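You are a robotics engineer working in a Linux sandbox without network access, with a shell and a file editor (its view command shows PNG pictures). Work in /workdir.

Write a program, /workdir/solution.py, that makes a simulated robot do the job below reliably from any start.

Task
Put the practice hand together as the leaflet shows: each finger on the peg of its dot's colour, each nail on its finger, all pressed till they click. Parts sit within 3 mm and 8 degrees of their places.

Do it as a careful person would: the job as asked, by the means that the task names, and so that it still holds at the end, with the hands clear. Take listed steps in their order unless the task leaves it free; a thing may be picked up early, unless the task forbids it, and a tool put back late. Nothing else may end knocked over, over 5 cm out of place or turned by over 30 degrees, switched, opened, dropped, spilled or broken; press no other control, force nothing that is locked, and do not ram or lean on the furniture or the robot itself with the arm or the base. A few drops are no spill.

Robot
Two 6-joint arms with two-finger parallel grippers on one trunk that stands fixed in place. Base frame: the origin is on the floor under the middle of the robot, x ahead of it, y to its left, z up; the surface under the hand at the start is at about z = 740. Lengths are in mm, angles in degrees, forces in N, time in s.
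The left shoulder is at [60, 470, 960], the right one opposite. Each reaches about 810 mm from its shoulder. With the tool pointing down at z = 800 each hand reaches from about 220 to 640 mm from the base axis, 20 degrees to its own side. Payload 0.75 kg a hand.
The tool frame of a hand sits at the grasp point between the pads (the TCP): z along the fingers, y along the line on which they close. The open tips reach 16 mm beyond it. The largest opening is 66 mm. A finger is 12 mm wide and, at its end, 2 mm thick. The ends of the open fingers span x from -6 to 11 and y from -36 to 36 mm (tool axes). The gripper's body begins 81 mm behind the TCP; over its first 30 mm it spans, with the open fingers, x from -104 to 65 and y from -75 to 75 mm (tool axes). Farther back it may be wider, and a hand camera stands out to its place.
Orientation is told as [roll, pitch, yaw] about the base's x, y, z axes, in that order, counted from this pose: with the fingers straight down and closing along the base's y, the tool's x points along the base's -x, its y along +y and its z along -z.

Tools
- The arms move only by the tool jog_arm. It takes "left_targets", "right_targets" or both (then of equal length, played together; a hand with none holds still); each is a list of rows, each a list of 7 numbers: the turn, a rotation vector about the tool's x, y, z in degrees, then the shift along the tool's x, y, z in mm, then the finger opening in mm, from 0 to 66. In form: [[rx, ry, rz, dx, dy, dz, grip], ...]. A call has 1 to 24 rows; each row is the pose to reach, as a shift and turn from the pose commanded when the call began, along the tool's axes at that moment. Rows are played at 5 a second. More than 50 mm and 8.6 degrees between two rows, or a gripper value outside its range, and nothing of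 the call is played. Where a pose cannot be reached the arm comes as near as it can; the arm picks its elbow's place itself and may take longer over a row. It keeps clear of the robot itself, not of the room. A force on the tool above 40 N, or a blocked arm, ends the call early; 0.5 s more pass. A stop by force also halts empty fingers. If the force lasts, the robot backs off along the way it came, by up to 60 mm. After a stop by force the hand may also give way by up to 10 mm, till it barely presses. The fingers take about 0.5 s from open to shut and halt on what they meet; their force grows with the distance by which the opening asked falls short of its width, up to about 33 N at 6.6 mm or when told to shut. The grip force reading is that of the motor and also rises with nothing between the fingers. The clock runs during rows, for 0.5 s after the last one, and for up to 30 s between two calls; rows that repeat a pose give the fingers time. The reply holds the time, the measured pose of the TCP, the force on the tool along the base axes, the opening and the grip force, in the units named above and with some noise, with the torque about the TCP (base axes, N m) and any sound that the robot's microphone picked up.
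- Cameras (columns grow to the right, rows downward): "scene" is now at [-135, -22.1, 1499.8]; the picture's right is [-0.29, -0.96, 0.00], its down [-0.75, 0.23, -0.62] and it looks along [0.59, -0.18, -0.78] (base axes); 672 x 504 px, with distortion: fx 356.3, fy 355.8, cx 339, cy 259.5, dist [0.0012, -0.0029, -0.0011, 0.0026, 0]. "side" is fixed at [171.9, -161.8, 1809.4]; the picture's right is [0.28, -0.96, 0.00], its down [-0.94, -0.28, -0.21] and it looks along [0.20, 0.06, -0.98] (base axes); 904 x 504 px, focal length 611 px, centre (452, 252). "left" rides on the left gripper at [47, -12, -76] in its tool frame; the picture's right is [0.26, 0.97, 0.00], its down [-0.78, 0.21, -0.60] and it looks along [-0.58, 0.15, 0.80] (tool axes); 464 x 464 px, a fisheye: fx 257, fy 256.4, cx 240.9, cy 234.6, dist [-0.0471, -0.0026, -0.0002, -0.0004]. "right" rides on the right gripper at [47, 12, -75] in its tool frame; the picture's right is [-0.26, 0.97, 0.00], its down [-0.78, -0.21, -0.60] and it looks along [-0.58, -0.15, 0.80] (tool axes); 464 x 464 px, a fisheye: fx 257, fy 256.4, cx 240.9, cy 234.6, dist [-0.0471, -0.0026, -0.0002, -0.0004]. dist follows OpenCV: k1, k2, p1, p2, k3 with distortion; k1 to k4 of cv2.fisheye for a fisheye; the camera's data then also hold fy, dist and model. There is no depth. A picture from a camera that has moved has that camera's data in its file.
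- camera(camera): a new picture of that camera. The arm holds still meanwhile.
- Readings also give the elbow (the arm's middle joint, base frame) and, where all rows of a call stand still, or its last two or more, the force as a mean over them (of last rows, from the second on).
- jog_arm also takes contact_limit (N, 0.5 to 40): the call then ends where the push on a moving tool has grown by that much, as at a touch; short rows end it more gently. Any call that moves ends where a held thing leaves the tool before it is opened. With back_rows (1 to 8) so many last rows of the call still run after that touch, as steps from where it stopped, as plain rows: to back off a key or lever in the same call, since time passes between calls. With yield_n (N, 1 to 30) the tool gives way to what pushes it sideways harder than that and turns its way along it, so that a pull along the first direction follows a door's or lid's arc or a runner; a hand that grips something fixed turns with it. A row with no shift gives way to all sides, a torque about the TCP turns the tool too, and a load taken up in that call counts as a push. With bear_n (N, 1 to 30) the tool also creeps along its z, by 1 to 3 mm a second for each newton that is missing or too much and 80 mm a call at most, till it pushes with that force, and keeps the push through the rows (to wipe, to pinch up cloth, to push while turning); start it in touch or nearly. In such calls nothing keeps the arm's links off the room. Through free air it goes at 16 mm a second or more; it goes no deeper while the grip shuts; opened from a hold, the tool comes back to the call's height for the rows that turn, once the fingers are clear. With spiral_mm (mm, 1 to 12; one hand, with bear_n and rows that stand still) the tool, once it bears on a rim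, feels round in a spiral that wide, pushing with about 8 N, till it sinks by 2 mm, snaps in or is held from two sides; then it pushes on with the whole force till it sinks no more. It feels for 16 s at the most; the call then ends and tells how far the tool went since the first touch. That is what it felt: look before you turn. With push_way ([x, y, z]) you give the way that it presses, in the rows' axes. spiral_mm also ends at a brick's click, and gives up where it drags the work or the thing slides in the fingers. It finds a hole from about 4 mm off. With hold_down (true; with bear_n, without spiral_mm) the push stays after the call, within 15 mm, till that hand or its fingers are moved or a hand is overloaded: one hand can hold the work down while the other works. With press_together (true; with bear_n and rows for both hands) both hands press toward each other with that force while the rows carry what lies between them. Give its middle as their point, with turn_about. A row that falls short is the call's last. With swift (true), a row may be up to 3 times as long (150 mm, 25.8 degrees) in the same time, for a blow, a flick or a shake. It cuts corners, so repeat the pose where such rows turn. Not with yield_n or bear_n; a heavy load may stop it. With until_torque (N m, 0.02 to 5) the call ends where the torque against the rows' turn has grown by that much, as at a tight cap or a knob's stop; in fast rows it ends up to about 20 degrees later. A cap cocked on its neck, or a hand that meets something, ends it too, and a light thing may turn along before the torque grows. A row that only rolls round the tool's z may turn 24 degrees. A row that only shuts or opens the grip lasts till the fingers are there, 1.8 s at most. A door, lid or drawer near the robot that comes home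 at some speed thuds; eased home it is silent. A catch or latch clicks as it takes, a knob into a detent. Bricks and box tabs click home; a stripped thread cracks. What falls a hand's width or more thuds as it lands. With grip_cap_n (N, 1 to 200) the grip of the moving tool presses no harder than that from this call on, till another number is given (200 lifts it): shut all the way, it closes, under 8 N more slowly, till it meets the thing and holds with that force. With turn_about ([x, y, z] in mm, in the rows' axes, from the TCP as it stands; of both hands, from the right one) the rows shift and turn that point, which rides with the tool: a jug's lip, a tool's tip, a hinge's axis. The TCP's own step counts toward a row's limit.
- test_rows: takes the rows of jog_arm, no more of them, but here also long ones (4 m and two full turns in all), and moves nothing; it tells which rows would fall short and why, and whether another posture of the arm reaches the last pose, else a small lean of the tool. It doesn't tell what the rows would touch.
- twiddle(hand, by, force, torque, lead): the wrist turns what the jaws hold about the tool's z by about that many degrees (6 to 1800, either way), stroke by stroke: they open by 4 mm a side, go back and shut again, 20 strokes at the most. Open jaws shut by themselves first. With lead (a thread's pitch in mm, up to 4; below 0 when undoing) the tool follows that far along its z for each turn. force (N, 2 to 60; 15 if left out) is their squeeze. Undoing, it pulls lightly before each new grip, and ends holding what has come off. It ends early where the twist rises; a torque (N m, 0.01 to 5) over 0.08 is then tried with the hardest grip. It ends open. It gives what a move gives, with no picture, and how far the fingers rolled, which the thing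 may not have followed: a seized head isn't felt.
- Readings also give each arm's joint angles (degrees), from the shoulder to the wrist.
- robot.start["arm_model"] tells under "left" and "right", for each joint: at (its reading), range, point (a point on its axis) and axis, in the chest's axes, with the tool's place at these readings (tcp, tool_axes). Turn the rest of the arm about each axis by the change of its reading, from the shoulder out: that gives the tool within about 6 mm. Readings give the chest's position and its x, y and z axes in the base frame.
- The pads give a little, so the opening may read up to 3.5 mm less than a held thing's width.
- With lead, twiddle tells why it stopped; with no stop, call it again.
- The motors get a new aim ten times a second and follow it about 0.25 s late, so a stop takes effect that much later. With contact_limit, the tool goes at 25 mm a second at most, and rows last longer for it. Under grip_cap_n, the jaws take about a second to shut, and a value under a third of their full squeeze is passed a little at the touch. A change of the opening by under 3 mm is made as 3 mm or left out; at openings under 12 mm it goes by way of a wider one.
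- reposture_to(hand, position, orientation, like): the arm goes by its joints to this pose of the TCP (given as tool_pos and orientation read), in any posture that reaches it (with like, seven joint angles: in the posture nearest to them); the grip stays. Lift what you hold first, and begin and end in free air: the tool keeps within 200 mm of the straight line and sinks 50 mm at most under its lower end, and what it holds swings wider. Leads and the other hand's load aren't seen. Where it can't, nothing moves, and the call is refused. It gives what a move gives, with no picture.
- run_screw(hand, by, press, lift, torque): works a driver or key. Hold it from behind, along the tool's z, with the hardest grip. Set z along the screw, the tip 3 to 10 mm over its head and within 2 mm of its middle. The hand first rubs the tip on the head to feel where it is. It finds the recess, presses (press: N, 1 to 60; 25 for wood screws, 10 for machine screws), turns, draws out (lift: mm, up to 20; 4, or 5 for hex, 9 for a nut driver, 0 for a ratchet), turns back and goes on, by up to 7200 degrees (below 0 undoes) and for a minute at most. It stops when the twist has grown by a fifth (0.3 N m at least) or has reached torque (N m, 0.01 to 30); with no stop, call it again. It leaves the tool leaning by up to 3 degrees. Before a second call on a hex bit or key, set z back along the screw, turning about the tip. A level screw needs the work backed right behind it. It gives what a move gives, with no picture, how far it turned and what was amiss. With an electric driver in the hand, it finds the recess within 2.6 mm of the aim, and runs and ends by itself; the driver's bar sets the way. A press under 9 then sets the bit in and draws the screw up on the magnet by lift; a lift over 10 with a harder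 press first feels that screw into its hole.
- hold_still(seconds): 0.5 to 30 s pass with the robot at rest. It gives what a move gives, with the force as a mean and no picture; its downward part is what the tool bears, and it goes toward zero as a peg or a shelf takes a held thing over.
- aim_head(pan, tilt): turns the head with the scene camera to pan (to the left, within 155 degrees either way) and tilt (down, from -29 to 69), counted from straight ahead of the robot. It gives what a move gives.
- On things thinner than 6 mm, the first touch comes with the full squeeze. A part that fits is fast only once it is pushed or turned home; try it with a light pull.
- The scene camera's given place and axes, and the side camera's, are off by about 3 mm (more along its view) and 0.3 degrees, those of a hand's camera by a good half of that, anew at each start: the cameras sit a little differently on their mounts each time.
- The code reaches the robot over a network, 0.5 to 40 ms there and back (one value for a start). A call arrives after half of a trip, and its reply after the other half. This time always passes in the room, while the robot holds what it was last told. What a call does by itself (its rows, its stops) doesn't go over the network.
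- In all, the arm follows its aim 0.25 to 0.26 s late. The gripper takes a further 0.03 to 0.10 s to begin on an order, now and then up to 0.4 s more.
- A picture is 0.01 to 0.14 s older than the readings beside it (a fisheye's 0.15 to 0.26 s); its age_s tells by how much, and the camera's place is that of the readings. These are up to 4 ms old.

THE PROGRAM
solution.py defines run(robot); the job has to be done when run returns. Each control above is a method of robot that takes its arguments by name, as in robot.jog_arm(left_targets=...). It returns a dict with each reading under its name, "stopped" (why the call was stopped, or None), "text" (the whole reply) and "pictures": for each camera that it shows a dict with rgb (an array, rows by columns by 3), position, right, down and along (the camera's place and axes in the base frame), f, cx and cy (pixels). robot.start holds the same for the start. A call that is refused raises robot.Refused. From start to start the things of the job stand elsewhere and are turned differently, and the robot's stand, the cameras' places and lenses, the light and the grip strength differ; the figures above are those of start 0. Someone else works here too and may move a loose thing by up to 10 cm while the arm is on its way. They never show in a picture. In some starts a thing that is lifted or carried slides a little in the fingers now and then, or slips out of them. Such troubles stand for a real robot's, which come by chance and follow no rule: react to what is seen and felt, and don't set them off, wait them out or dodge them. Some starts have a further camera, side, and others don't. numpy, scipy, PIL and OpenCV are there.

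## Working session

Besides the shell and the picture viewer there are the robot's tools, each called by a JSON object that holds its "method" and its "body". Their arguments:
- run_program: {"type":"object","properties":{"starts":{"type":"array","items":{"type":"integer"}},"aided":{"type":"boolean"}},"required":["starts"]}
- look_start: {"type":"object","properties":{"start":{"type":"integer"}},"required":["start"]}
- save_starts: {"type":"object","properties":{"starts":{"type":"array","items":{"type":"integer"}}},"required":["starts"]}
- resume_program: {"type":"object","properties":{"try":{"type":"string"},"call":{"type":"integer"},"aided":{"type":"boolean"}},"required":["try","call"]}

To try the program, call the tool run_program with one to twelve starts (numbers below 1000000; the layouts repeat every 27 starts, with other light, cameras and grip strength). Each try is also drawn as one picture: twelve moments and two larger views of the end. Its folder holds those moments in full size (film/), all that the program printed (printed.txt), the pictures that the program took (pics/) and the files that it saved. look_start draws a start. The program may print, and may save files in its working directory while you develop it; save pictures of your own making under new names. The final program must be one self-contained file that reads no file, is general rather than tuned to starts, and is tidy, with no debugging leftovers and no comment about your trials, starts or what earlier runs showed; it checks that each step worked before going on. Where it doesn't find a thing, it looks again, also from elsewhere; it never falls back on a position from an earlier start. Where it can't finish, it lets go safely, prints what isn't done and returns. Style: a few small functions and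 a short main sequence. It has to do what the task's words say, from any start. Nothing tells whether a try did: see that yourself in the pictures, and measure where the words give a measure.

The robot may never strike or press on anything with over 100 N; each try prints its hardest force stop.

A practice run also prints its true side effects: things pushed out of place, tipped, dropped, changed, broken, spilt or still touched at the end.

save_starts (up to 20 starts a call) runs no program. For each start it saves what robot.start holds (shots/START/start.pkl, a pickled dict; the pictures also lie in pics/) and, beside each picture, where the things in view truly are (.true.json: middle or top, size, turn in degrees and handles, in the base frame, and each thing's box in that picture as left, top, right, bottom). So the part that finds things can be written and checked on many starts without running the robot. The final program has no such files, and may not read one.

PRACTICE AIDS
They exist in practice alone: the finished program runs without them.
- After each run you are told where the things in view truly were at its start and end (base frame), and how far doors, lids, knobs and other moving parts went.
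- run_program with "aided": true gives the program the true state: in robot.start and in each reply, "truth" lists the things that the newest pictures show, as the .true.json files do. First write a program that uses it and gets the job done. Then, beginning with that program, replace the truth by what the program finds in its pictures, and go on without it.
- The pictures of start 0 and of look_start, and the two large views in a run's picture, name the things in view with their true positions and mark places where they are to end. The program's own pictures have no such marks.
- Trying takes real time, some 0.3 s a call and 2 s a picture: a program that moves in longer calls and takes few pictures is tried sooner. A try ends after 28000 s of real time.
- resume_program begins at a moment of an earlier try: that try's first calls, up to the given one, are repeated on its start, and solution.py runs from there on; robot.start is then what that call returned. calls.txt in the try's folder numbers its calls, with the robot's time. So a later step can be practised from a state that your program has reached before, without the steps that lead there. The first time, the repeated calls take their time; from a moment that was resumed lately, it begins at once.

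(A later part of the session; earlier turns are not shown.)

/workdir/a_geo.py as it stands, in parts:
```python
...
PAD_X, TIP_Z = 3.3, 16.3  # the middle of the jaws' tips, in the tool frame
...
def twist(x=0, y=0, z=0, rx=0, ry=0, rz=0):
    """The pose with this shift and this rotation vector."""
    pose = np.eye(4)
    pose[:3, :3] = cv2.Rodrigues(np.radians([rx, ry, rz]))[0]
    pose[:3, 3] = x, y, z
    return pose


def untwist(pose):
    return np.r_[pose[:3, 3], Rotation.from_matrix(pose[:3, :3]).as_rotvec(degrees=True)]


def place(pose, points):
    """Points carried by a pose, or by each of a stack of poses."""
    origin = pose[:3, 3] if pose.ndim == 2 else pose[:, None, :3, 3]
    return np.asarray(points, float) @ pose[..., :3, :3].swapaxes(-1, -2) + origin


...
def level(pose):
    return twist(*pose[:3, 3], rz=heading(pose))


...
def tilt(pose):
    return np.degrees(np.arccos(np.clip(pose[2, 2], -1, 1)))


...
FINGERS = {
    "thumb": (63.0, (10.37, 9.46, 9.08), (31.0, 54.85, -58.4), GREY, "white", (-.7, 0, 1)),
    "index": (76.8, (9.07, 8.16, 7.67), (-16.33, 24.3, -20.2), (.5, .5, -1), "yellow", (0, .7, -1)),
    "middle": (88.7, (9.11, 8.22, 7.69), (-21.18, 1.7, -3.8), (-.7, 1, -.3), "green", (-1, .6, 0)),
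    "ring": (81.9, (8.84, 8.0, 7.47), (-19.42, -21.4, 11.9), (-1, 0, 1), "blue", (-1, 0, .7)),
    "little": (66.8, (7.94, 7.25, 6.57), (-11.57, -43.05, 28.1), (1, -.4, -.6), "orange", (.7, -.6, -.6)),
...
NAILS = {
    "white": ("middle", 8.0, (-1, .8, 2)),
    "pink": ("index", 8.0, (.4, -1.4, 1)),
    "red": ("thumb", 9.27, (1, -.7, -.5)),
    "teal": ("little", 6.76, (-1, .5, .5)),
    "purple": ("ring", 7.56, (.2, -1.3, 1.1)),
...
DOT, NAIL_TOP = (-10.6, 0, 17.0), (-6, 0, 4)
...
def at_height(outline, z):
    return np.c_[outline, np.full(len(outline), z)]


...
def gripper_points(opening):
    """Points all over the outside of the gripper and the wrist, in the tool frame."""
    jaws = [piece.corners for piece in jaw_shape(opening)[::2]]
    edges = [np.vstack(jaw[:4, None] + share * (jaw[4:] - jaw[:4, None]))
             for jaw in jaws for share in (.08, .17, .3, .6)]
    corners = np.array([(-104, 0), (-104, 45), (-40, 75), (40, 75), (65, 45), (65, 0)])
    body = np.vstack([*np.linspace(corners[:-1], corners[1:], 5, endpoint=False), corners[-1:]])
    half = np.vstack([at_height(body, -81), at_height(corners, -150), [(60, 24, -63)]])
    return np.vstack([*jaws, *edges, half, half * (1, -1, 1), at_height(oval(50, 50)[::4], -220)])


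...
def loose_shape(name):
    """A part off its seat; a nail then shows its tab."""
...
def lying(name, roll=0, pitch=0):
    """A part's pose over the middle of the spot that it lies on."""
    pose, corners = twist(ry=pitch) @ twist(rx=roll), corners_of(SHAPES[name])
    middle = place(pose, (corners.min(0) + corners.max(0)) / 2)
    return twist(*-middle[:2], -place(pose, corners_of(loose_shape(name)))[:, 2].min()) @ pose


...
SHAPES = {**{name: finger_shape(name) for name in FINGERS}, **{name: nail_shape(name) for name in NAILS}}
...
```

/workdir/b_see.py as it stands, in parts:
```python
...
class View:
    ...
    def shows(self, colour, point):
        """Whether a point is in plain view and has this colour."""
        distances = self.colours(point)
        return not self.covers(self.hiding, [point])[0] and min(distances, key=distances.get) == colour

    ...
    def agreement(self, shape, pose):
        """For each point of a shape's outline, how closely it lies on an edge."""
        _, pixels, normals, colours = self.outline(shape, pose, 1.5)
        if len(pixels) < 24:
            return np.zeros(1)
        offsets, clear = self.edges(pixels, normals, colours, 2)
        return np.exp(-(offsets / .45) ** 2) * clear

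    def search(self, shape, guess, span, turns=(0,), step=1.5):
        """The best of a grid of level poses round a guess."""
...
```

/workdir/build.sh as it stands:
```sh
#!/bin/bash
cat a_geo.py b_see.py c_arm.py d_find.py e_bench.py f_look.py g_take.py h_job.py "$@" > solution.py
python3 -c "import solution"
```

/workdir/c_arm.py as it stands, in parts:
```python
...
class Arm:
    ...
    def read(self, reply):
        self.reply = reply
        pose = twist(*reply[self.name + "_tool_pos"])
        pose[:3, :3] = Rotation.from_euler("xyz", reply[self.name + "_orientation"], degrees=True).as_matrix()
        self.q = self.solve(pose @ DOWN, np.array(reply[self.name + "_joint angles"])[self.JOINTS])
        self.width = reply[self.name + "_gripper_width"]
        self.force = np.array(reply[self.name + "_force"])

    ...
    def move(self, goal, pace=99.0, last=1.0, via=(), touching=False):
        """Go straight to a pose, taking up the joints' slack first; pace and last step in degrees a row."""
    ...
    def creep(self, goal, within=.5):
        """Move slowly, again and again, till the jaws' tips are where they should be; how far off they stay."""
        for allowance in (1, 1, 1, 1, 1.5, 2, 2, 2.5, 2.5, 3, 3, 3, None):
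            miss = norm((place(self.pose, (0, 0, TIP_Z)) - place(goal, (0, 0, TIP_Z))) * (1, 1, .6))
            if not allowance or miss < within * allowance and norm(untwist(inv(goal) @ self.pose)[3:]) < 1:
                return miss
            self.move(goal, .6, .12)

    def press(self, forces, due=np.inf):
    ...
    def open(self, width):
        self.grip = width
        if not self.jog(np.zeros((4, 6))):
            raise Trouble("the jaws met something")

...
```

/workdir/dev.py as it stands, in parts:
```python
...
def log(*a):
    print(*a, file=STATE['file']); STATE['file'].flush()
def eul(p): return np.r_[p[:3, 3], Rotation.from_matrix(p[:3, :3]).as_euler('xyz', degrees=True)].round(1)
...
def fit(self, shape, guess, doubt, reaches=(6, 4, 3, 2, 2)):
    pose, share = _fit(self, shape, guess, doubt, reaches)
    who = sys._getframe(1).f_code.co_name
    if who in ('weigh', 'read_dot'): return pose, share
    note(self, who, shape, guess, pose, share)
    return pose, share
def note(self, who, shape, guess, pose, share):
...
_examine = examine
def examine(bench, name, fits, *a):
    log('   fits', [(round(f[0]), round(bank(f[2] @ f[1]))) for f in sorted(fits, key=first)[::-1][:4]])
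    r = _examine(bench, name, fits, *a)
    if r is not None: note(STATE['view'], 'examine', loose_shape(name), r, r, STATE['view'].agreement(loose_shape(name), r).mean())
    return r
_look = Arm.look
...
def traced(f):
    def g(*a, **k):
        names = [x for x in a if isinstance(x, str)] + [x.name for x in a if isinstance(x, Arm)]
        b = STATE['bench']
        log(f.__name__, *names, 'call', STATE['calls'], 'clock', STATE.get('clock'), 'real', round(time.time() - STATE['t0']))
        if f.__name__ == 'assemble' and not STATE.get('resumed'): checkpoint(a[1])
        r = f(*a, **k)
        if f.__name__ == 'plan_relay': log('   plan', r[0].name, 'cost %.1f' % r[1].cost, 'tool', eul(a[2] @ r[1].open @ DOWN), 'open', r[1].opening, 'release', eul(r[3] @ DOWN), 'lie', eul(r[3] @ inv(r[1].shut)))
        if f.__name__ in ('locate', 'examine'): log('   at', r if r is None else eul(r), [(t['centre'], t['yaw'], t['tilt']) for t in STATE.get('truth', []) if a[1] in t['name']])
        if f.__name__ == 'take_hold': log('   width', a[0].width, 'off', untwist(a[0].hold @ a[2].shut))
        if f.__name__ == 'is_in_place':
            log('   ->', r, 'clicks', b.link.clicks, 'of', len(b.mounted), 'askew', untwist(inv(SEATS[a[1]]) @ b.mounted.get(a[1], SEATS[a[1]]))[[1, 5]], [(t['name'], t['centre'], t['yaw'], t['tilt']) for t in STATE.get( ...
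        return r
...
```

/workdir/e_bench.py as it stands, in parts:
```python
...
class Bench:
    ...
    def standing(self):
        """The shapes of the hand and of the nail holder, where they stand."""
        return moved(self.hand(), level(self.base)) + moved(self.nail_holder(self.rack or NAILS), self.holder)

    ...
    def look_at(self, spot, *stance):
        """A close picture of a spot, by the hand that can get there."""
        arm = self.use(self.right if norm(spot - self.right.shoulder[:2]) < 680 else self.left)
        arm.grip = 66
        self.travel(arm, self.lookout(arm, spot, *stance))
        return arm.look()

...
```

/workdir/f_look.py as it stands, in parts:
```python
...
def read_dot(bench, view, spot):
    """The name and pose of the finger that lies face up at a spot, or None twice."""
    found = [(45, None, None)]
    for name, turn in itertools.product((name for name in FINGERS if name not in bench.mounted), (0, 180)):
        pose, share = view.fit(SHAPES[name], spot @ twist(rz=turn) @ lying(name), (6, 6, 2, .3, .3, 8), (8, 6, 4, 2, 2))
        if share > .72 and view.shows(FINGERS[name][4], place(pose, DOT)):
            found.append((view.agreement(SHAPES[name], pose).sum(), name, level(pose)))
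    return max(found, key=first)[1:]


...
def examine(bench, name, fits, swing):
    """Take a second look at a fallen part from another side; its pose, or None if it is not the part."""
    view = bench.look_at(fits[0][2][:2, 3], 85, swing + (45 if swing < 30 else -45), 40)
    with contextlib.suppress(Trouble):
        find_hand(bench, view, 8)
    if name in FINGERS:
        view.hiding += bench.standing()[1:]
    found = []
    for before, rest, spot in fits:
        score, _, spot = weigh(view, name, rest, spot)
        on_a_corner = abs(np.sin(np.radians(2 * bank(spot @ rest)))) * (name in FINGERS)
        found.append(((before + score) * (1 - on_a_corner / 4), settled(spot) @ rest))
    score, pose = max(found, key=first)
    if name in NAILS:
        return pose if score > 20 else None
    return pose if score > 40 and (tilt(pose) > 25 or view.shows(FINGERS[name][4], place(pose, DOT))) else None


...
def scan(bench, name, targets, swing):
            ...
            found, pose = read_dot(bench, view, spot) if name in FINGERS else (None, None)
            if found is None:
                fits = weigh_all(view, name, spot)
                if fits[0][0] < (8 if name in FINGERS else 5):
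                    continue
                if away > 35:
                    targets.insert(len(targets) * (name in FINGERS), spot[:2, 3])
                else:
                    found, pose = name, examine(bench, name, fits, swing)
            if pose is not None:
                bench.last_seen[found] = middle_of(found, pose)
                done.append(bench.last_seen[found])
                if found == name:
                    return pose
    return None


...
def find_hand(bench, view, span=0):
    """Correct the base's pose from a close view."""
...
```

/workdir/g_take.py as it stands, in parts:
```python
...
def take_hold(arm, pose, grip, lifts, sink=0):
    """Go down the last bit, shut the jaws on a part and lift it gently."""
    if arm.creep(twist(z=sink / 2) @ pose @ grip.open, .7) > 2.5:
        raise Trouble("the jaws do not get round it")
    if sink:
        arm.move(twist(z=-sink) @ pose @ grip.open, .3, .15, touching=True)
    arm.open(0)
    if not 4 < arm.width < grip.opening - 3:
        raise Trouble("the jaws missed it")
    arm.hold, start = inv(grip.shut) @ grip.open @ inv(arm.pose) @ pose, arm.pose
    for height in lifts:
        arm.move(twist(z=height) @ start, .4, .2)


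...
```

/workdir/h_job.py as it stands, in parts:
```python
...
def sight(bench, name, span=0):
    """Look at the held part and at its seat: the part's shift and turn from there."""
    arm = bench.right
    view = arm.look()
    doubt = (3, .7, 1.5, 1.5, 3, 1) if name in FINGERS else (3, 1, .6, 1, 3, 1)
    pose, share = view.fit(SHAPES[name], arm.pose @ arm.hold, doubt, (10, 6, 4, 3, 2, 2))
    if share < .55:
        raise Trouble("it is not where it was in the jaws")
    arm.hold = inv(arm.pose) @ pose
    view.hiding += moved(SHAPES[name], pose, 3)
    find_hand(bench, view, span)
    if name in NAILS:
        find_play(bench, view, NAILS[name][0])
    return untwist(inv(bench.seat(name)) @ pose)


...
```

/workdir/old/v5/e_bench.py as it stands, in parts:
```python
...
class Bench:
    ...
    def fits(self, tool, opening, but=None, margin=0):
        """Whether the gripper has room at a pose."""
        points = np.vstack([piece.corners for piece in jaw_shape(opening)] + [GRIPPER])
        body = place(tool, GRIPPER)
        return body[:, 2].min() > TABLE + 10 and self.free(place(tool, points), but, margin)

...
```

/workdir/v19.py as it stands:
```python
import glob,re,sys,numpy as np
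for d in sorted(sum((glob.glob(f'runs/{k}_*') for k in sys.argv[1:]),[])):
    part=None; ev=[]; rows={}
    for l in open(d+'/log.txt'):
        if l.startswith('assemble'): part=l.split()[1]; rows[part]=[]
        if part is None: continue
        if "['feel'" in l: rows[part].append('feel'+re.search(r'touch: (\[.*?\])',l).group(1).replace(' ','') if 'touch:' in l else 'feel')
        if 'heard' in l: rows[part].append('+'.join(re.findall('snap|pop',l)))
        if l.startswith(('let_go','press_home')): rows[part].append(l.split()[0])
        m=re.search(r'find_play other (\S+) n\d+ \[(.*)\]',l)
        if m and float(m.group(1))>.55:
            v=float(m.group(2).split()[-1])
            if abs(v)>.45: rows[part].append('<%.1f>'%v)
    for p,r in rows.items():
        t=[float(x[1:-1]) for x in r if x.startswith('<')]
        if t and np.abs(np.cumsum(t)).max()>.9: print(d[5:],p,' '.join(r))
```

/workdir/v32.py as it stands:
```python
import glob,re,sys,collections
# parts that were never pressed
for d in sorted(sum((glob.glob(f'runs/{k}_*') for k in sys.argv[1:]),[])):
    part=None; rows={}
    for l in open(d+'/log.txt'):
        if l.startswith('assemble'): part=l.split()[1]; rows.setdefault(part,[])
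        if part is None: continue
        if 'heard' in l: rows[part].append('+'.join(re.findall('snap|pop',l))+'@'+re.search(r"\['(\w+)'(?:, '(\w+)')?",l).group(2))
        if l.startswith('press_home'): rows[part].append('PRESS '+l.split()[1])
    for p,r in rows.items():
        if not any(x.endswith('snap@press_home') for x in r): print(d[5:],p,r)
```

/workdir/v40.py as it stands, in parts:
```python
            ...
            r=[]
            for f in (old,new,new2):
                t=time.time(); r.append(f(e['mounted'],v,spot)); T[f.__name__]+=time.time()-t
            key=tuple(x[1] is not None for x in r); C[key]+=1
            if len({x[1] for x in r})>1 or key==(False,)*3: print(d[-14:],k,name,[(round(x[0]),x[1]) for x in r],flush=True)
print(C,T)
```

```bash
cd /workdir && python3 - <<'E'
def sub(f,a,b):
    s=open(f).read(); assert s.count(a)==1,(f,a); open(f,'w').write(s.replace(a,b))
sub('c_arm.py','''        """Move slowly, again and again, till the jaws' tips are where they should be; how far off they stay."""
        for allowance in (1, 1, 1, 1, 1.5, 2, 2, 2.5, 2.5, 3, 3, 3, None):
            miss = norm((place(self.pose, (0, 0, TIP_Z)) - place(goal, (0, 0, TIP_Z))) * (1, 1, .6))
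            if not allowance or miss < within * allowance and norm(untwist(inv(goal) @ self.pose)[3:]) < 1:
                return miss
            self.move(goal, .6, .12)
''','''        """Move slowly, again and again, till the jaws' tips are in place or blocked; how far off they stay."""
        miss = np.inf
        for allowance in (1, 1, 1, 1, 1.5, 2, 2, 2.5, 2.5, 3, 3, 3, None):
            before, miss = miss, (place(self.pose, (0, 0, TIP_Z)) - place(goal, (0, 0, TIP_Z))) * (1, 1, .6)
            done = not allowance or norm(miss) < within * allowance and norm(untwist(inv(goal) @ self.pose)[3:]) < 1
            if done or norm(miss) > 4 and norm(miss - before) < .5:
                return norm(miss)
            self.move(goal, .6, .12)
''')
sub('a_geo.py',"at_height(corners, -150), [(60, 24, -63)]])","at_height(corners, -150), np.linspace((60, 3, -63), (60, 24, -63), 4)])")
sub('f_look.py','''        pose, share = view.fit(SHAPES[name], spot @ twist(rz=turn) @ lying(name), (6, 6, 2, .3, .3, 8), (8, 6, 4, 2, 2))
''','''        guess = view.search(SHAPES[name], spot @ twist(rz=turn) @ lying(name), 14, (-4, 0, 4), 2)
        pose, share = view.fit(SHAPES[name], guess, (6, 6, 2, .3, .3, 8), (8, 6, 4, 2, 2))
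''')
sub('f_look.py','''    """Take a second look at a fallen part from another side; its pose, or None if it is not the part."""
    view = bench.look_at(fits[0][2][:2, 3], 85, swing + (45 if swing < 30 else -45), 40)
    with contextlib.suppress(Trouble):
        find_hand(bench, view, 8)
    if name in FINGERS:
        view.hiding += bench.standing()[1:]
''','''    """Take a second look from another side at what may be a fallen part; its name and pose, or None twice."""
    view = bench.look_at(fits[0][2][:2, 3], 85, swing + (45 if swing < 30 else -45), 40)
    with contextlib.suppress(Trouble):
        find_hand(bench, view, 8)
    if name in FINGERS:
        view.hiding += bench.standing()[1:]
        face_up = read_dot(bench, view, level(fits[0][2]))
        if face_up[0]:
            return face_up
''')
sub('f_look.py','''    if name in NAILS:
        return pose if score > 20 else None
    return pose if score > 40 and (tilt(pose) > 25 or view.shows(FINGERS[name][4], place(pose, DOT))) else None
''','''    if name in FINGERS and tilt(pose) < 25 and not view.shows(FINGERS[name][4], place(pose, DOT)):
        return None, None
    return (name, pose) if score > (40 if name in FINGERS else 20) else (None, None)
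''')
sub('f_look.py',"found, pose = name, examine(bench, name, fits, swing)","found, pose = examine(bench, name, fits, swing)")
sub('dev.py','''    r = _examine(bench, name, fits, *a)
    if r is not None: note(STATE['view'], 'examine', loose_shape(name), r, r, STATE['view'].agreement(loose_shape(name), r).mean())
    return r''','''    name, r = _examine(bench, name, fits, *a)
    if r is not None: note(STATE['view'], 'examine', loose_shape(name), r, r, STATE['view'].agreement(loose_shape(name), r).mean())
    return name, r''')
sub('dev.py',"if f.__name__ in ('locate', 'examine'): log('   at', r if r is None else eul(r),","if f.__name__ in ('locate', 'examine'): p = r[1] if isinstance(r, tuple) else r; log('   at', p if p is None else eul(p),")
E
grep -n "half = np.vstack" -B3 -A2 a_geo.py; ./build.sh dev.py; awk 'length>120{print FILENAME": "FNR}' a_geo.py b_see.py c_arm.py d_find.py e_bench.py f_look.py g_take.py h_job.py; ls *.py | tr '\n' ' '
```

```text
241-             for jaw in jaws for share in (.08, .17, .3, .6)]
242-    corners = np.array([(-104, 0), (-104, 45), (-40, 75), (40, 75), (65, 45), (65, 0)])
243-    body = np.vstack([*np.linspace(corners[:-1], corners[1:], 5, endpoint=False), corners[-1:]])
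244:    half = np.vstack([at_height(body, -81), at_height(corners, -150), np.linspace((60, 3, -63), (60, 24, -63), 4)])
245-    return np.vstack([*jaws, *edges, half, half * (1, -1, 1), at_height(oval(50, 50)[::4], -220)])
246-
a_geo.py b_see.py ba.py c_arm.py cam.py d_find.py dev.py e_bench.py ed.py f_look.py fit.py g_take.py h_job.py kin.py lib0.py model.py off.py ov.py proto.py sheet.py shots.py sl.py solution.py st.py t1.py t10.py t2.py t3.py t4.py t5.py t6.py t7.py t8.py t9.py v1.py v10.py v11.py v12.py v13.py v14.py v15.py v16.py v17.py v18.py v19.py v2.py v20.py v21.py v22.py v23.py v24.py v25.py v26.py v27.py v28.py v29.py v3.py v30.py v31.py v32.py v4.py v40.py v41.py v42.py v5.py v6.py v7.py v8.py v9.py vis.py x1.py x2.py x3.py x4.py x5.py x6.py x7.py x8.py x9.py y1.py y2.py y3.py y4.py z1.py z10.py z11.py z2.py z3.py z4.py z5.py z6.py z7.py z8.py z9.py zoom.py 
```

```bash
cd /workdir && D=$(grep -lE "^examine (thumb|index|middle|ring|little)" runs/0[2-5]*/log.txt | sed 's,/log.txt,,' | grep -v 053_start2057); echo $D | wc -w; sed -i 's/for f in (old,new,new2):/for f in (old,new):/; s/ or key==(False,)\*3//' v40.py; timeout 560 python3 v40.py $D 2>&1 | tail -60
```

```text
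15
/041_start1005 8 thumb [(45, None), (117, 'index')]
/041_start1005 44 thumb [(45, None), (116, 'index')]
/041_start1007 8 thumb [(45, None), (118, 'middle')]
/041_start1007 11 thumb [(45, None), (101, 'middle')]
/041_start1007 21 thumb [(45, None), (46, 'middle')]
/041_start1007 29 thumb [(45, None), (134, 'middle')]
/041_start1007 59 thumb [(45, None), (112, 'middle')]
/042_start1003 8 thumb [(45, None), (88, 'index')]
/042_start1003 16 thumb [(45, None), (128, 'middle')]
/042_start1003 25 thumb [(45, None), (92, 'middle')]
/042_start1003 31 thumb [(45, None), (101, 'middle')]
/042_start1005 8 thumb [(45, None), (110, 'index')]
/042_start1005 11 thumb [(45, None), (104, 'ring')]
/042_start1005 19 thumb [(45, None), (120, 'middle')]
/042_start1005 35 thumb [(45, None), (109, 'middle')]
/042_start1005 48 thumb [(45, None), (99, 'middle')]
/042_start1007 8 thumb [(45, None), (117, 'middle')]
/042_start1007 18 thumb [(45, None), (104, 'middle')]
/042_start1007 28 thumb [(45, None), (133, 'middle')]
/043_start1007 7 thumb [(45, None), (117, 'middle')]
/045_start1002 7 thumb [(45, None), (94, 'index')]
/045_start1002 12 thumb [(45, None), (100, 'middle')]
/045_start1002 28 thumb [(45, None), (111, 'middle')]
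/045_start1002 38 thumb [(45, None), (103, 'ring')]
/045_start1003 23 thumb [(45, None), (148, 'middle')]
/045_start1003 37 thumb [(45, None), (90, 'index')]
/045_start1003 43 thumb [(45, None), (152, 'middle')]
/045_start1005 7 thumb [(45, None), (102, 'index')]
/045_start1005 35 thumb [(45, None), (110, 'index')]
/046_start2003 12 thumb [(45, None), (100, 'middle')]
/046_start2003 13 thumb [(45, None), (135, 'middle')]
/047_start2003 12 thumb [(45, None), (104, 'middle')]
/047_start2003 13 thumb [(45, None), (139, 'middle')]
/048_start2030 7 thumb [(45, None), (118, 'middle')]
/048_start2030 8 thumb [(45, None), (154, 'middle')]
/048_start2030 17 thumb [(45, None), (86, 'index')]
/048_start2030 18 thumb [(45, None), (133, 'index')]
/049_start2003 7 thumb [(45, None), (76, 'index')]
/049_start2003 8 thumb [(45, None), (126, 'index')]
/049_start2003 15 thumb [(45, None), (106, 'index')]
/049_start2003 16 thumb [(45, None), (126, 'index')]
/049_start2003 22 thumb [(45, None), (114, 'middle')]
Counter({(False, False): 215, (True, True): 83, (False, True): 42}) Counter({'new': 90.19964146614075, 'old': 56.63387989997864})
```

```bash
cd /workdir && cat runs/05[1-3]_start*/log.txt | grep TROUBLE | sed 's/ call.*//' | sort | uniq -c | sort -rn; for d in runs/05[1-3]_start*; do awk -v d=$d '/^assemble/{n=$2} /^plan_relay/{c[n]++} /^  look_at/{l[n]++} /^lower_into/{w[n]++} END{s=""; for(k in c) if(c[k]>1) s=s" relay:"k"="c[k]; for(k in l) if(l[k]>6) s=s" look:"k"="l[k]; for(k in w) if(w[k]>1) s=s" lower:"k"="w[k]; if(s) print d, s}' $d/log.txt; done
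```

```text
     63 TROUBLE the nails do not show on the holder
     12 TROUBLE the base is not where it was
     10 TROUBLE it is not where it was
      4 TROUBLE the right arm met something
      4 TROUBLE it slipped out of the jaws
      3 TROUBLE it does not come to lie well
runs/051_start2033  relay:index=2
runs/051_start2035  relay:index=4 look:index=8
runs/051_start2042  relay:thumb=2
runs/052_start2047  relay:ring=2
runs/052_start2048  relay:ring=2 relay:index=2 look:index=7
runs/052_start2051  relay:thumb=2
runs/053_start2053  relay:white=6 relay:thumb=2 look:white=15 lower:white=2
runs/053_start2056  relay:index=2
runs/053_start2057  relay:thumb=21 look:thumb=49
runs/053_start2059  relay:ring=2
```

{"method": "run_program", "body": {"starts": [2057,2030,2053,2062,2063,2064,2065,2066,2067,2068,2069,2070]}}

```text
start 2057: the program ran to its end; ended at 997 s after 560 calls; force stops 1, the hardest at 41 N; side effects: none; picture: runs/054_start2057/film.png
truly, at the start (base frame, mm): practice thumb middle [621.0, -66.0, 748.0], turned -143.0 degrees; red false nail middle [474.0, -668.0, 768.0], turned -23.0 degrees; practice index finger middle [337.0, 158.0, 748.0], turned 89.0 degrees; pink false nail middle [454.0, -551.0, 768.0], turned -61.0 degrees; practice middle finger middle [516.0, -98.0, 748.0], turned 58.0 degrees; white false nail middle [466.0, -630.0, 768.0], turned -77.0 degrees; practice ring finger middle [378.0, 27.0, 748.0], turned -77.0 degrees; purple false nail middle [479.0, -708.0, 768.0], turned -93.0 degrees; practice little finger middle [295.0, -124.0, 748.0], turned 64.0 degrees; teal false nail middle [460.0, -590.0, 768.0], turned -109.0 degrees; practice hand base middle [470.0, -300.0, 766.0],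 turned -90.0 degrees
truly, at the end (base frame, mm): practice thumb middle [486.0, -220.0, 762.0], turned -92.0 degrees; red false nail middle [473.0, -197.0, 764.0], turned -89.0 degrees; practice index finger middle [419.0, -263.0, 762.0], turned -90.0 degrees; pink false nail middle [387.0, -252.0, 764.0], turned -90.0 degrees; practice middle finger middle [406.0, -296.0, 762.0], turned -90.0 degrees; white false nail middle [366.0, -293.0, 764.0], turned -92.0 degrees; practice ring finger middle [412.0, -329.0, 762.0], turned -90.0 degrees; purple false nail middle [376.0, -336.0, 764.0], turned -91.0 degrees; practice little finger middle [431.0, -358.0, 762.0], turned -90.0 degrees; teal false nail middle [405.0, -371.0, 764.0], turned -90.0 degrees; nail holder middle [473.0, -629.0, 755.0], turned -81.0 degrees
all ten parts are in place and have clicked

start 2030: the program ran to its end; ended at 1039 s after 583 calls; force stops 0; side effects: none; picture: runs/054_start2030/film.png
truly, at the start (base frame, mm): practice thumb middle [621.0, -66.0, 748.0], turned -143.0 degrees; red false nail middle [474.0, -668.0, 768.0], turned -23.0 degrees; practice index finger middle [337.0, 158.0, 748.0], turned 89.0 degrees; pink false nail middle [454.0, -551.0, 768.0], turned -61.0 degrees; practice middle finger middle [516.0, -98.0, 748.0], turned 58.0 degrees; white false nail middle [466.0, -630.0, 768.0], turned -77.0 degrees; practice ring finger middle [378.0, 27.0, 748.0], turned -77.0 degrees; purple false nail middle [479.0, -708.0, 768.0], turned -93.0 degrees; practice little finger middle [295.0, -124.0, 748.0], turned 64.0 degrees; teal false nail middle [460.0, -590.0, 768.0], turned -109.0 degrees; practice hand base middle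 [470.0, -300.0, 766.0], turned -90.0 degrees; practice hand leaflet middle [798.0, -380.0, 873.0], turned -86.0 degrees; nail holder middle [472.0, -629.0, 755.0], turned -81.0 degrees
truly, at the end (base frame, mm): practice thumb middle [486.0, -220.0, 762.0], turned -90.0 degrees; red false nail middle [472.0, -197.0, 764.0], turned -88.0 degrees; practice index finger middle [419.0, -263.0, 762.0], turned -90.0 degrees; pink false nail middle [388.0, -251.0, 764.0], turned -91.0 degrees; practice middle finger middle [406.0, -296.0, 762.0], turned -90.0 degrees; white false nail middle [366.0, -293.0, 764.0], turned -90.0 degrees; practice ring finger middle [412.0, -329.0, 762.0], turned -90.0 degrees; purple false nail middle [376.0, -336.0, 764.0], turned -90.0 degrees; practice little finger middle [431.0, -358.0, 762.0], turned -90.0 degrees; teal false nail middle [405.0, -371.0, 764.0], turned -90.0 degrees; nail holder middle [475.0, -630.0, 755.0], turned -80.0 degrees
all ten parts are in place and have clicked

start 2053: the program ran to its end; ended at 1064 s after 585 calls; force stops 0; side effects: none; picture: runs/054_start2053/film.png
truly, at the start (base frame, mm): practice thumb middle [248.0, 152.0, 748.0], turned -140.0 degrees; red false nail middle [415.0, -537.0, 768.0], turned 4.0 degrees; practice index finger middle [509.0, -42.0, 748.0], turned 111.0 degrees; pink false nail middle [346.0, -441.0, 768.0], turned -34.0 degrees; practice middle finger middle [377.0, 195.0, 748.0], turned -28.0 degrees; white false nail middle [392.0, -506.0, 768.0], turned -50.0 degrees; practice ring finger middle [527.0, 46.0, 748.0], turned 56.0 degrees; purple false nail middle [438.0, -570.0, 768.0], turned -66.0 degrees; practice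 little finger middle [408.0, -17.0, 748.0], turned 29.0 degrees; teal false nail middle [368.0, -472.0, 768.0], turned -82.0 degrees; practice hand base middle [370.0, -250.0, 766.0], turned -90.0 degrees
truly, at the end (base frame, mm): practice thumb middle [386.0, -170.0, 762.0], turned -90.0 degrees; red false nail middle [372.0, -147.0, 764.0], turned -90.0 degrees; practice index finger middle [319.0, -213.0, 762.0], turned -90.0 degrees; pink false nail middle [287.0, -202.0, 764.0], turned -90.0 degrees; practice middle finger middle [306.0, -246.0, 762.0], turned -90.0 degrees; white false nail middle [266.0, -243.0, 764.0], turned -90.0 degrees; practice ring finger middle [312.0, -279.0, 762.0], turned -90.0 degrees; purple false nail middle [276.0, -287.0, 764.0], turned -90.0 degrees; practice little finger middle [331.0, -308.0, 762.0], turned -90.0 degrees; teal false nail middle [305.0, -321.0, 764.0], turned -91.0 degrees; nail holder middle [398.0, -503.0, 755.0], turned -54.0 degrees
thumb: it is not where it was
all ten parts are in place and have clicked

start 2062: the program ran to its end; ended at 1095 s after 593 calls; force stops 0; side effects: none; picture: runs/054_start2062/film.png
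truly, at the start (base frame, mm): practice thumb middle [462.0, -66.0, 748.0], turned -90.0 degrees; red false nail middle [354.0, -639.0, 768.0], turned -16.0 degrees; practice index finger middle [593.0, 63.0, 748.0], turned 9.0 degrees; pink false nail middle [321.0, -524.0, 768.0], turned -54.0 degrees; practice middle finger middle [398.0, 49.0, 748.0], turned -2.0 degrees; white false nail middle [342.0, -601.0, 768.0], turned -70.0 degrees; practice ring finger middle [551.0, -126.0, 748.0], turned -78.0 degrees; purple false nail middle [364.0, -677.0, 768.0], turned -86.0 degrees; practice little finger middle [415.0, 171.0, 748.0], turned 50.0 degrees; teal false nail middle [332.0, -562.0, 768.0], turned -102.0 degrees; practice hand base middle [420.0, -300.0, 766.0], turned -90.0 degrees; practice hand leaflet middle [716.0, -418.0, 873.0], turned -99.0 degrees
truly, at the end (base frame, mm): practice thumb middle [435.0, -220.0, 762.0], turned -89.0 degrees; red false nail middle [421.0, -198.0, 764.0], turned -88.0 degrees; practice index finger middle [369.0, -263.0, 762.0], turned -90.0 degrees; pink false nail middle [338.0, -252.0, 764.0], turned -92.0 degrees; practice middle finger middle [356.0, -296.0, 762.0], turned -89.0 degrees; white false nail middle [316.0, -294.0, 764.0], turned -89.0 degrees; practice ring finger middle [362.0, -329.0, 762.0], turned -90.0 degrees; purple false nail middle [326.0, -336.0, 764.0], turned -90.0 degrees; practice little finger middle [381.0, -358.0, 762.0], turned -89.0 degrees; teal false nail middle [355.0, -371.0, 764.0], turned -90.0 degrees; nail holder middle [349.0, -600.0, 755.0], turned -74.0 degrees
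all ten parts are in place and have clicked

start 2063: the program ran to its end; ended at 1095 s after 603 calls; force stops 0; side effects: none; picture: runs/054_start2063/film.png
truly, at the start (base frame, mm): practice thumb middle [425.0, 89.0, 748.0], turned 106.0 degrees; red false nail middle [443.0, -610.0, 768.0], turned -52.0 degrees; practice index finger middle [421.0, 244.0, 748.0], turned 144.0 degrees; pink false nail middle [482.0, -498.0, 768.0], turned -90.0 degrees; practice middle finger middle [235.0, 44.0, 748.0], turned 86.0 degrees; white false nail middle [455.0, -573.0, 768.0], turned -106.0 degrees; practice ring finger middle [525.0, 80.0, 748.0], turned 22.0 degrees; purple false nail middle [428.0, -647.0, 768.0], turned -122.0 degrees; practice little finger middle [534.0, -35.0, 748.0], turned 119.0 degrees; teal false nail middle [469.0, -534.0, 768.0], turned -138.0 degrees; practice hand base middle [420.0, -250.0, 766.0], turned -90.0 degrees; practice hand leaflet middle [714.0, -272.0, 873.0], turned -96.0 degrees
truly, at the end (base frame, mm): practice thumb middle [436.0, -170.0, 762.0], turned -90.0 degrees; red false nail middle [422.0, -147.0, 764.0], turned -89.0 degrees; practice index finger middle [370.0, -213.0, 762.0], turned -91.0 degrees; pink false nail middle [338.0, -201.0, 764.0], turned -93.0 degrees; practice middle finger middle [356.0, -246.0, 762.0], turned -90.0 degrees; white false nail middle [316.0, -243.0, 764.0], turned -91.0 degrees; practice ring finger middle [362.0, -279.0, 762.0], turned -90.0 degrees; purple false nail middle [326.0, -286.0, 764.0], turned -91.0 degrees; practice little finger middle [381.0, -308.0, 762.0], turned -89.0 degrees; teal false nail middle [355.0, -321.0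, 764.0], turned -90.0 degrees; nail holder middle [460.0, -576.0, 755.0], turned -109.0 degrees
all ten parts are in place and have clicked

start 2064: the program ran to its end; ended at 1052 s after 568 calls; force stops 0; side effects: none; picture: runs/054_start2064/film.png
truly, at the start (base frame, mm): practice thumb middle [473.0, 64.0, 748.0], turned 128.0 degrees; red false nail middle [286.0, -533.0, 768.0], turned -54.0 degrees; practice index finger middle [344.0, 223.0, 748.0], turned -86.0 degrees; pink false nail middle [330.0, -422.0, 768.0], turned -92.0 degrees; practice middle finger middle [238.0, 16.0, 748.0], turned -49.0 degrees; white false nail middle [300.0, -496.0, 768.0], turned -108.0 degrees; practice ring finger middle [238.0, 124.0, 748.0], turned -83.0 degrees; purple false nail middle [270.0, -569.0, 768.0], turned -124.0 degrees; practice little finger middle [348.0, 46.0, 748.0], turned 99.0 degrees; teal false nail middle [316.0, -458.0, 768.0], turned -140.0 degrees; practice hand base middle [420.0, -200.0, 766.0], turned -90.0 degrees; practice hand leaflet middle [739.0, -124.0, 873.0], turned -101.0 degrees
truly, at the end (base frame, mm): practice thumb middle [436.0, -119.0, 762.0], turned -92.0 degrees; red false nail middle [423.0, -96.0, 764.0], turned -92.0 degrees; practice index finger middle [369.0, -163.0, 762.0], turned -90.0 degrees; pink false nail middle [338.0, -152.0, 764.0], turned -90.0 degrees; practice middle finger middle [356.0, -196.0, 762.0], turned -90.0 degrees; white false nail middle [316.0, -193.0, 764.0], turned -90.0 degrees; practice ring finger middle [362.0, -229.0, 762.0], turned -90.0 degrees; purple false nail middle [326.0, -236.0, 764.0], turned -92.0 degrees; practice little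 finger middle [381.0, -258.0, 762.0], turned -90.0 degrees; teal false nail middle [355.0, -271.0, 764.0], turned -91.0 degrees; nail holder middle [305.0, -498.0, 755.0], turned -112.0 degrees
all ten parts are in place and have clicked

start 2065: the program ran to its end; ended at 1102 s after 622 calls; force stops 1, the hardest at 42 N; side effects: none; picture: runs/054_start2065/film.png
truly, at the start (base frame, mm): practice thumb middle [492.0, -49.0, 748.0], turned 176.0 degrees; red false nail middle [492.0, -576.0, 768.0], turned -31.0 degrees; practice index finger middle [490.0, 94.0, 748.0], turned -177.0 degrees; pink false nail middle [490.0, -457.0, 768.0], turned -69.0 degrees; practice middle finger middle [231.0, -27.0, 748.0], turned 8.0 degrees; white false nail middle [490.0, -537.0, 768.0], turned -85.0 degrees; practice ring finger middle [327.0, 211.0, 748.0], turned 112.0 degrees; purple false nail middle [491.0, -616.0, 768.0], turned -101.0 degrees; practice little finger middle [412.0, 128.0, 748.0], turned 126.0 degrees; teal false nail middle [491.0, -496.0, 768.0], turned -117.0 degrees; practice hand base middle [420.0, -250.0, 766.0], turned -90.0 degrees
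truly, at the end (base frame, mm): practice thumb middle [436.0, -170.0, 762.0], turned -90.0 degrees; red false nail middle [422.0, -147.0, 764.0], turned -89.0 degrees; practice index finger middle [369.0, -213.0, 762.0], turned -90.0 degrees; pink false nail middle [337.0, -202.0, 764.0], turned -92.0 degrees; practice middle finger middle [356.0, -246.0, 762.0], turned -90.0 degrees; white false nail middle [316.0, -243.0, 764.0], turned -90.0 degrees; practice ring finger middle [362.0, -279.0, 762.0], turned -90.0 degrees; purple false nail middle [326.0, -286.0, 764.0], turned -90.0 degrees; practice little finger middle [381.0, -308.0, 762.0], turned -90.0 degrees; teal false nail middle [355.0, -321.0, 764.0], turned -90.0 degrees; nail holder middle [497.0, -537.0, 755.0], turned -90.0 degrees
all ten parts are in place and have clicked

start 2066: the program ran to its end; ended at 1191 s after 645 calls; force stops 0; side effects: none; picture: runs/054_start2066/film.png
truly, at the start (base frame, mm): practice thumb middle [319.0, 147.0, 748.0], turned -127.0 degrees; red false nail middle [604.0, -588.0, 768.0], turned -4.0 degrees; practice index finger middle [510.0, 158.0, 748.0], turned -20.0 degrees; pink false nail middle [548.0, -483.0, 768.0], turned -42.0 degrees; practice middle finger middle [516.0, -26.0, 748.0], turned 149.0 degrees; white false nail middle [584.0, -554.0, 768.0], turned -58.0 degrees; practice ring finger middle [360.0, 41.0, 748.0], turned 110.0 degrees; purple false nail middle [621.0, -624.0, 768.0], turned -74.0 degrees; practice little finger middle [330.0, -176.0, 748.0], turned -49.0 degrees; teal false nail middle [566.0, -517.0, 768.0], turned -90.0 degrees; practice hand base middle [520.0, -250.0, 766.0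], turned -90.0 degrees
truly, at the end (base frame, mm): practice thumb middle [536.0, -170.0, 762.0], turned -89.0 degrees; red false nail middle [522.0, -148.0, 764.0], turned -89.0 degrees; practice index finger middle [469.0, -213.0, 762.0], turned -90.0 degrees; pink false nail middle [437.0, -202.0, 764.0], turned -90.0 degrees; practice middle finger middle [456.0, -245.0, 762.0], turned -91.0 degrees; white false nail middle [416.0, -242.0, 764.0], turned -91.0 degrees; practice ring finger middle [462.0, -279.0, 762.0], turned -90.0 degrees; purple false nail middle [426.0, -286.0, 764.0], turned -94.0 degrees; practice little finger middle [481.0, -308.0, 762.0], turned -90.0 degrees; teal false nail middle [455.0, -321.0, 764.0], turned -91.0 degrees
thumb: it is not where it was
purple: it slipped out of the jaws
all ten parts are in place and have clicked

start 2067: the program ran to its end; ended at 1324 s after 718 calls; force stops 0; side effects: none; picture: runs/054_start2067/film.png
truly, at the start (base frame, mm): practice thumb middle [371.0, 166.0, 748.0], turned -36.0 degrees; red false nail middle [461.0, -514.0, 768.0], turned -9.0 degrees; practice index finger middle [334.0, 51.0, 748.0], turned -88.0 degrees; pink false nail middle [413.0, -405.0, 768.0], turned -47.0 degrees; practice middle finger middle [465.0, 29.0, 748.0], turned 80.0 degrees; white false nail middle [444.0, -478.0, 768.0], turned -63.0 degrees; practice ring finger middle [226.0, -25.0, 748.0], turned 154.0 degrees; purple false nail middle [476.0, -551.0, 768.0], turned -79.0 degrees; practice little finger middle [482.0, 142.0, 748.0], turned -165.0 degrees; teal false nail middle [429.0, -441.0, 768.0], turned -95.0 degrees; practice hand base middle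 [420.0, -200.0, 766.0], turned -90.0 degrees; practice hand leaflet middle [718.0, -228.0, 873.0], turned -78.0 degrees; nail holder middle [449.0, -476.0, 755.0], turned -67.0 degrees
truly, at the end (base frame, mm): practice thumb middle [436.0, -120.0, 762.0], turned -90.0 degrees; red false nail middle [422.0, -97.0, 764.0], turned -90.0 degrees; practice index finger middle [369.0, -163.0, 762.0], turned -90.0 degrees; pink false nail middle [337.0, -152.0, 764.0], turned -91.0 degrees; practice middle finger middle [356.0, -196.0, 762.0], turned -90.0 degrees; white false nail middle [316.0, -193.0, 764.0], turned -90.0 degrees; practice ring finger middle [362.0, -229.0, 762.0], turned -90.0 degrees; purple false nail middle [326.0, -236.0, 764.0], turned -90.0 degrees; practice little finger middle [381.0, -258.0, 762.0], turned -90.0 degrees; teal false nail middle [355.0, -271.0, 764.0], turned -90.0 degrees; nail holder middle [450.0, -477.0, 755.0], turned -66.0 degrees
middle: it is not where it was
pink: it slipped out of the jaws
all ten parts are in place and have clicked

start 2068: the program ran to its end; ended at 1277 s after 705 calls; force stops 0; side effects: none; picture: runs/054_start2068/film.png
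truly, at the start (base frame, mm): practice thumb middle [242.0, -46.0, 748.0], turned 169.0 degrees; red false nail middle [353.0, -596.0, 768.0], turned -33.0 degrees; practice index finger middle [357.0, 206.0, 748.0], turned -2.0 degrees; pink false nail middle [354.0, -477.0, 768.0], turned -71.0 degrees; practice middle finger middle [500.0, 70.0, 748.0], turned -163.0 degrees; white false nail middle [352.0, -557.0, 768.0], turned -87.0 degrees; practice ring finger middle [349.0, 57.0, 748.0], turned -112.0 degrees; purple false nail middle [352.0, -636.0, 768.0], turned -103.0 degrees; practice little finger middle [395.0, -62.0, 748.0], turned -41.0 degrees; teal false nail middle [354.0, -516.0, 768.0], turned -119.0 degrees; practice hand base middle [420.0, -300.0, 766.0], turned -90.0 degrees
truly, at the end (base frame, mm): practice thumb middle [436.0, -220.0, 762.0], turned -90.0 degrees; red false nail middle [422.0, -197.0, 764.0], turned -91.0 degrees; practice index finger middle [369.0, -264.0, 762.0], turned -90.0 degrees; pink false nail middle [337.0, -252.0, 764.0], turned -90.0 degrees; practice middle finger middle [356.0, -296.0, 762.0], turned -90.0 degrees; white false nail middle [316.0, -293.0, 764.0], turned -90.0 degrees; practice ring finger middle [362.0, -329.0, 762.0], turned -91.0 degrees; purple false nail middle [326.0, -336.0, 764.0], turned -90.0 degrees; practice little finger middle [381.0, -358.0, 762.0], turned -90.0 degrees; teal false nail middle [355.0, -371.0, 764.0], turned -91.0 degrees; nail holder middle [358.0, -557.0, 755.0], turned -91.0 degrees
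thumb: it slipped out of the jaws
red: it slipped out of the jaws
purple: it slipped out of the jaws
all ten parts are in place and have clicked

start 2069: the program ran to its end; ended at 1069 s after 605 calls; force stops 0; side effects: none; picture: runs/054_start2069/film.png
truly, at the start (base frame, mm): practice thumb middle [548.0, 8.0, 748.0], turned 58.0 degrees; red false nail middle [376.0, -525.0, 768.0], turned -54.0 degrees; practice index finger middle [479.0, 134.0, 748.0], turned -68.0 degrees; pink false nail middle [421.0, -415.0, 768.0], turned -92.0 degrees; practice middle finger middle [323.0, -17.0, 748.0], turned -59.0 degrees; white false nail middle [390.0, -489.0, 768.0], turned -108.0 degrees; practice ring finger middle [335.0, 111.0, 748.0], turned 110.0 degrees; purple false nail middle [360.0, -562.0, 768.0], turned -124.0 degrees; practice little finger middle [388.0, 242.0, 748.0], turned 120.0 degrees; teal false nail middle [406.0, -451.0, 768.0], turned -140.0 degrees; practice hand base middle [470.0, -200.0, 766.0], turned -90.0 degrees; practice hand leaflet middle [726.0, -102.0, 873.0], turned -95.0 degrees; nail holder middle [395.0, -491.0, 755.0], turned -112.0 degrees
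truly, at the end (base frame, mm): practice thumb middle [486.0, -120.0, 762.0], turned -90.0 degrees; red false nail middle [473.0, -97.0, 764.0], turned -90.0 degrees; practice index finger middle [420.0, -163.0, 762.0], turned -90.0 degrees; pink false nail middle [388.0, -151.0, 764.0], turned -92.0 degrees; practice middle finger middle [406.0, -196.0, 762.0], turned -90.0 degrees; white false nail middle [366.0, -193.0, 764.0], turned -90.0 degrees; practice ring finger middle [412.0, -228.0, 762.0], turned -91.0 degrees; purple false nail middle [376.0, -236.0, 764.0], turned -91.0 degrees; practice little finger middle [431.0, -258.0, 762.0], turned -90.0 degrees; teal false nail middle [405.0, -271.0, 764.0], turned -92.0 degrees; nail holder middle [395.0, -491.0, 755.0], turned -113.0 degrees
all ten parts are in place and have clicked

start 2070: the program ran to its end; ended at 1275 s after 694 calls; force stops 0; side effects: none; picture: runs/054_start2070/film.png
truly, at the start (base frame, mm): practice thumb middle [479.0, 6.0, 748.0], turned -87.0 degrees; red false nail middle [278.0, -632.0, 768.0], turned -40.0 degrees; practice index finger middle [380.0, 39.0, 748.0], turned 147.0 degrees; pink false nail middle [293.0, -514.0, 768.0], turned -78.0 degrees; practice middle finger middle [435.0, -100.0, 748.0], turned -173.0 degrees; white false nail middle [282.0, -593.0, 768.0], turned -94.0 degrees; practice ring finger middle [251.0, 18.0, 748.0], turned -4.0 degrees; purple false nail middle [271.0, -672.0, 768.0], turned -110.0 degrees; practice little finger middle [363.0, -108.0, 748.0], turned -22.0 degrees; teal false nail middle [288.0, -553.0, 768.0], turned -126.0 degrees; practice hand base middle [420.0, -300.0, 766.0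], turned -90.0 degrees; practice hand leaflet middle [706.0, -184.0, 873.0], turned -95.0 degrees
truly, at the end (base frame, mm): practice thumb middle [436.0, -220.0, 762.0], turned -90.0 degrees; red false nail middle [422.0, -197.0, 764.0], turned -90.0 degrees; practice index finger middle [369.0, -263.0, 762.0], turned -91.0 degrees; pink false nail middle [338.0, -251.0, 764.0], turned -90.0 degrees; practice middle finger middle [356.0, -296.0, 762.0], turned -90.0 degrees; white false nail middle [316.0, -293.0, 764.0], turned -90.0 degrees; practice ring finger middle [362.0, -329.0, 762.0], turned -90.0 degrees; purple false nail middle [326.0, -336.0, 764.0], turned -90.0 degrees; practice little finger middle [381.0, -358.0, 762.0], turned -90.0 degrees; teal false nail middle [355.0, -371.0, 764.0], turned -90.0 degrees; nail holder middle [289.0, -594.0, 755.0], turned -97.0 degrees
red: it slipped out of the jaws
all ten parts are in place and have clicked
```

```bash
cd /workdir; cat runs/054_start*/log.txt | grep TROUBLE | sed 's/ call.*//' | sort | uniq -c | sort -rn; for d in runs/054_start*; do awk -v d=$d '/^assemble/{n=$2} /^plan_relay/{c[n]++} /^  look_at/{l[n]++} /^lower_into/{w[n]++} END{s=""; for(k in c) if(c[k]>1) s=s" relay:"k"="c[k]; for(k in l) if(l[k]>6) s=s" look:"k"="l[k]; for(k in w) if(w[k]>1) s=s" lower:"k"="w[k]; if(s) print d, s}' $d/log.txt; done; grep -h "passed its" runs/054_start*/log.txt | cut -c1-120; grep -c "pop" runs/054_start*/log.txt | tr '\n' ' '; python3 v32.py 2>/dev/null | tail -5; python3 v19.py 53 54 2>/dev/null | tail -8
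```

```text
      7 TROUBLE the base is not where it was
      6 TROUBLE it slipped out of the jaws
      3 TROUBLE it is not where it was
runs/054_start2053  relay:thumb=2
runs/054_start2066  relay:thumb=2 lower:purple=2
runs/054_start2067  relay:pink=5 relay:middle=2 look:pink=15
runs/054_start2068  relay:thumb=2 look:thumb=9 lower:red=2 lower:thumb=2
runs/054_start2070  relay:red=3 look:red=9 lower:red=2
       207 ['press', 'press_home'] [435.7, -295.9, 787.1] F [-1.3, 0.5, 9.1] w 1.1 ['heard: snap', 'stopped in row 4 (ri
       143 ['press', 'press_home'] [394.6, -223.8, 786.9] F [-0.6, 0.0, -0.4] w 0.0 ['heard: snap', 'stopped in row 4 (r
runs/054_start2030/log.txt:1 runs/054_start2053/log.txt:1 runs/054_start2057/log.txt:0 runs/054_start2062/log.txt:0 runs/054_start2063/log.txt:3 runs/054_start2064/log.txt:1 runs/054_start2065/log.txt:1 runs/054_start2066/log.txt:0 runs/054_start2067/log.txt:1 runs/054_start2068/log.txt:1 runs/054_start2069/log.txt:2 runs/054_start2070/log.txt:1 
```

```bash
cd /workdir && mkdir -p old/v11 && cp a_geo.py b_see.py c_arm.py d_find.py e_bench.py f_look.py g_take.py h_job.py dev.py old/v11/ && ./build.sh && wc solution.py && python3 - <<'E'
import ast,re,collections
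src=open('/workdir/solution.py').read()
t=ast.parse(src)
names=collections.Counter(re.findall(r'[A-Za-z_]\w*',src))
for n in ast.walk(t):
    if isinstance(n,(ast.FunctionDef,ast.ClassDef)) and names[n.name]<2: print('unused def',n.name)
    if isinstance(n,ast.Name) and isinstance(n.ctx,ast.Store) and names[n.id]<2: print('unused name',n.id)
    if isinstance(n,ast.Attribute) and isinstance(n.ctx,ast.Store) and names[n.attr]<2: print('unused attr',n.attr)
    if isinstance(n,ast.FunctionDef):
        body=ast.get_source_segment(src,n)
        for a in n.args.args:
            if a.arg!='self' and len(re.findall(r'\b'+a.arg+r'\b',body))<2: print('unused arg',n.name,a.arg)
        loc={x.id for x in ast.walk(n) if isinstance(x,ast.Name) and isinstance(x.ctx,ast.Store)}
        use={x.id for x in ast.walk(n) if isinstance(x,ast.Name) and isinstance(x.ctx,ast.Load)}
        if loc-use-{'_'}: print('unused local',n.name,loc-use)
L=sorted(((n.end_lineno-n.lineno+1,n.name) for n in ast.walk(t) if isinstance(n,ast.FunctionDef)),reverse=True)
print(len(L),L[:8])
print('long',[i+1 for i,l in enumerate(src.split('\n')) if len(l)>120])
print('blank runs',[m.start() for m in re.finditer(r'\n{4,}',src)], repr(src[-80:]))
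print([l.strip() for l in src.split('\n') if re.search(r'\bopen\(|pickle|truth|time\.|print\(',l) and 'arm.open' not in l])
E
python3 -m pyflakes solution.py 2>&1 | head; grep -n "#" solution.py | cut -c1-150
```

```text
 1528  9384 72429 solution.py
unused def run
147 [(36, 'lower_into_place'), (32, 'outline'), (30, 'scan'), (28, 'is_in_place'), (27, 'calibrate'), (24, 'fit'), (21, 'survey'), (21, 'assemble')]
long []
blank runs [] '", ".join(undone) if undone else "all ten parts are in place and have clicked")\n'
['def open(self, width):', 'print("%s: %s" % (name, trouble))', 'print("clearing away: %s" % trouble)', 'print("not done: " + ", ".join(undone) if undone else "all ten parts are in place and have clicked")']
python3.13: No module named pyflakes
21:PLATE = 14.0  # the top of the base's plate, over the table
22:PAD_X, TIP_Z = 3.3, 16.3  # the middle of the jaws' tips, in the tool frame
23:STRETCH = 585  # the farthest that a wrist works from its shoulder
25:DOWN = np.diag([-1.0, 1.0, -1.0, 1.0])  # the tool, pointing straight down
40:# ---------------------------------------------------------------- geometry
96:# ------------------------------------------------------------------ shapes
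100:# each of red, green and blue over their mean
104:# length, half widths (root, nail bed, tip), seat on the plate (x, y, turn), peg colour, dot colour, its contrast
112:# its finger, half width, contrast
179:    # the palm's cross-sections: middle, half axes, and how they skew and bow along x
220:    # cross-sections: place, share of the full width, height
295:# ------------------------------------------------------------------ seeing
476:# ------------------------------------------------------------------ moving
501:    JOINTS = [0, 1, 3, 4, 5, 6]  # the readings of the joints that move
502:    STIFFNESS = np.array([260, 260, 315, 85, 85, 85]) * 1000 * np.radians(1) ** 2  # N mm for a degree squared
518:        self.hold = None  # the pose of a held part in the tool frame
714:# ----------------------------------------------------------------- finding
815:# --------------------------------------------------------------- the bench
826:        self.base = self.holder = self.leaflet = None  # their poses
827:        self.overview = None  # the newest picture of the whole table
828:        self.rack = None  # the order of the nails on the holder
829:        self.loose = []  # spots where fingers lie
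830:        self.last_seen = {}  # where each part was when it was last seen, laid down or lost
831:        self.mounted = {}  # the pose on the base of each part that is fitted
973:# ------------------------------------------------------- looking for the parts
1139:# ------------------------------------------------------------ taking the parts
1146:# cost; the tool in the part's frame, before and after the jaws have squared the part; the jaws' opening
1327:# ----------------------------------------------------------- fitting the parts
1450:# ----------------------------------------------------------------- the job
```

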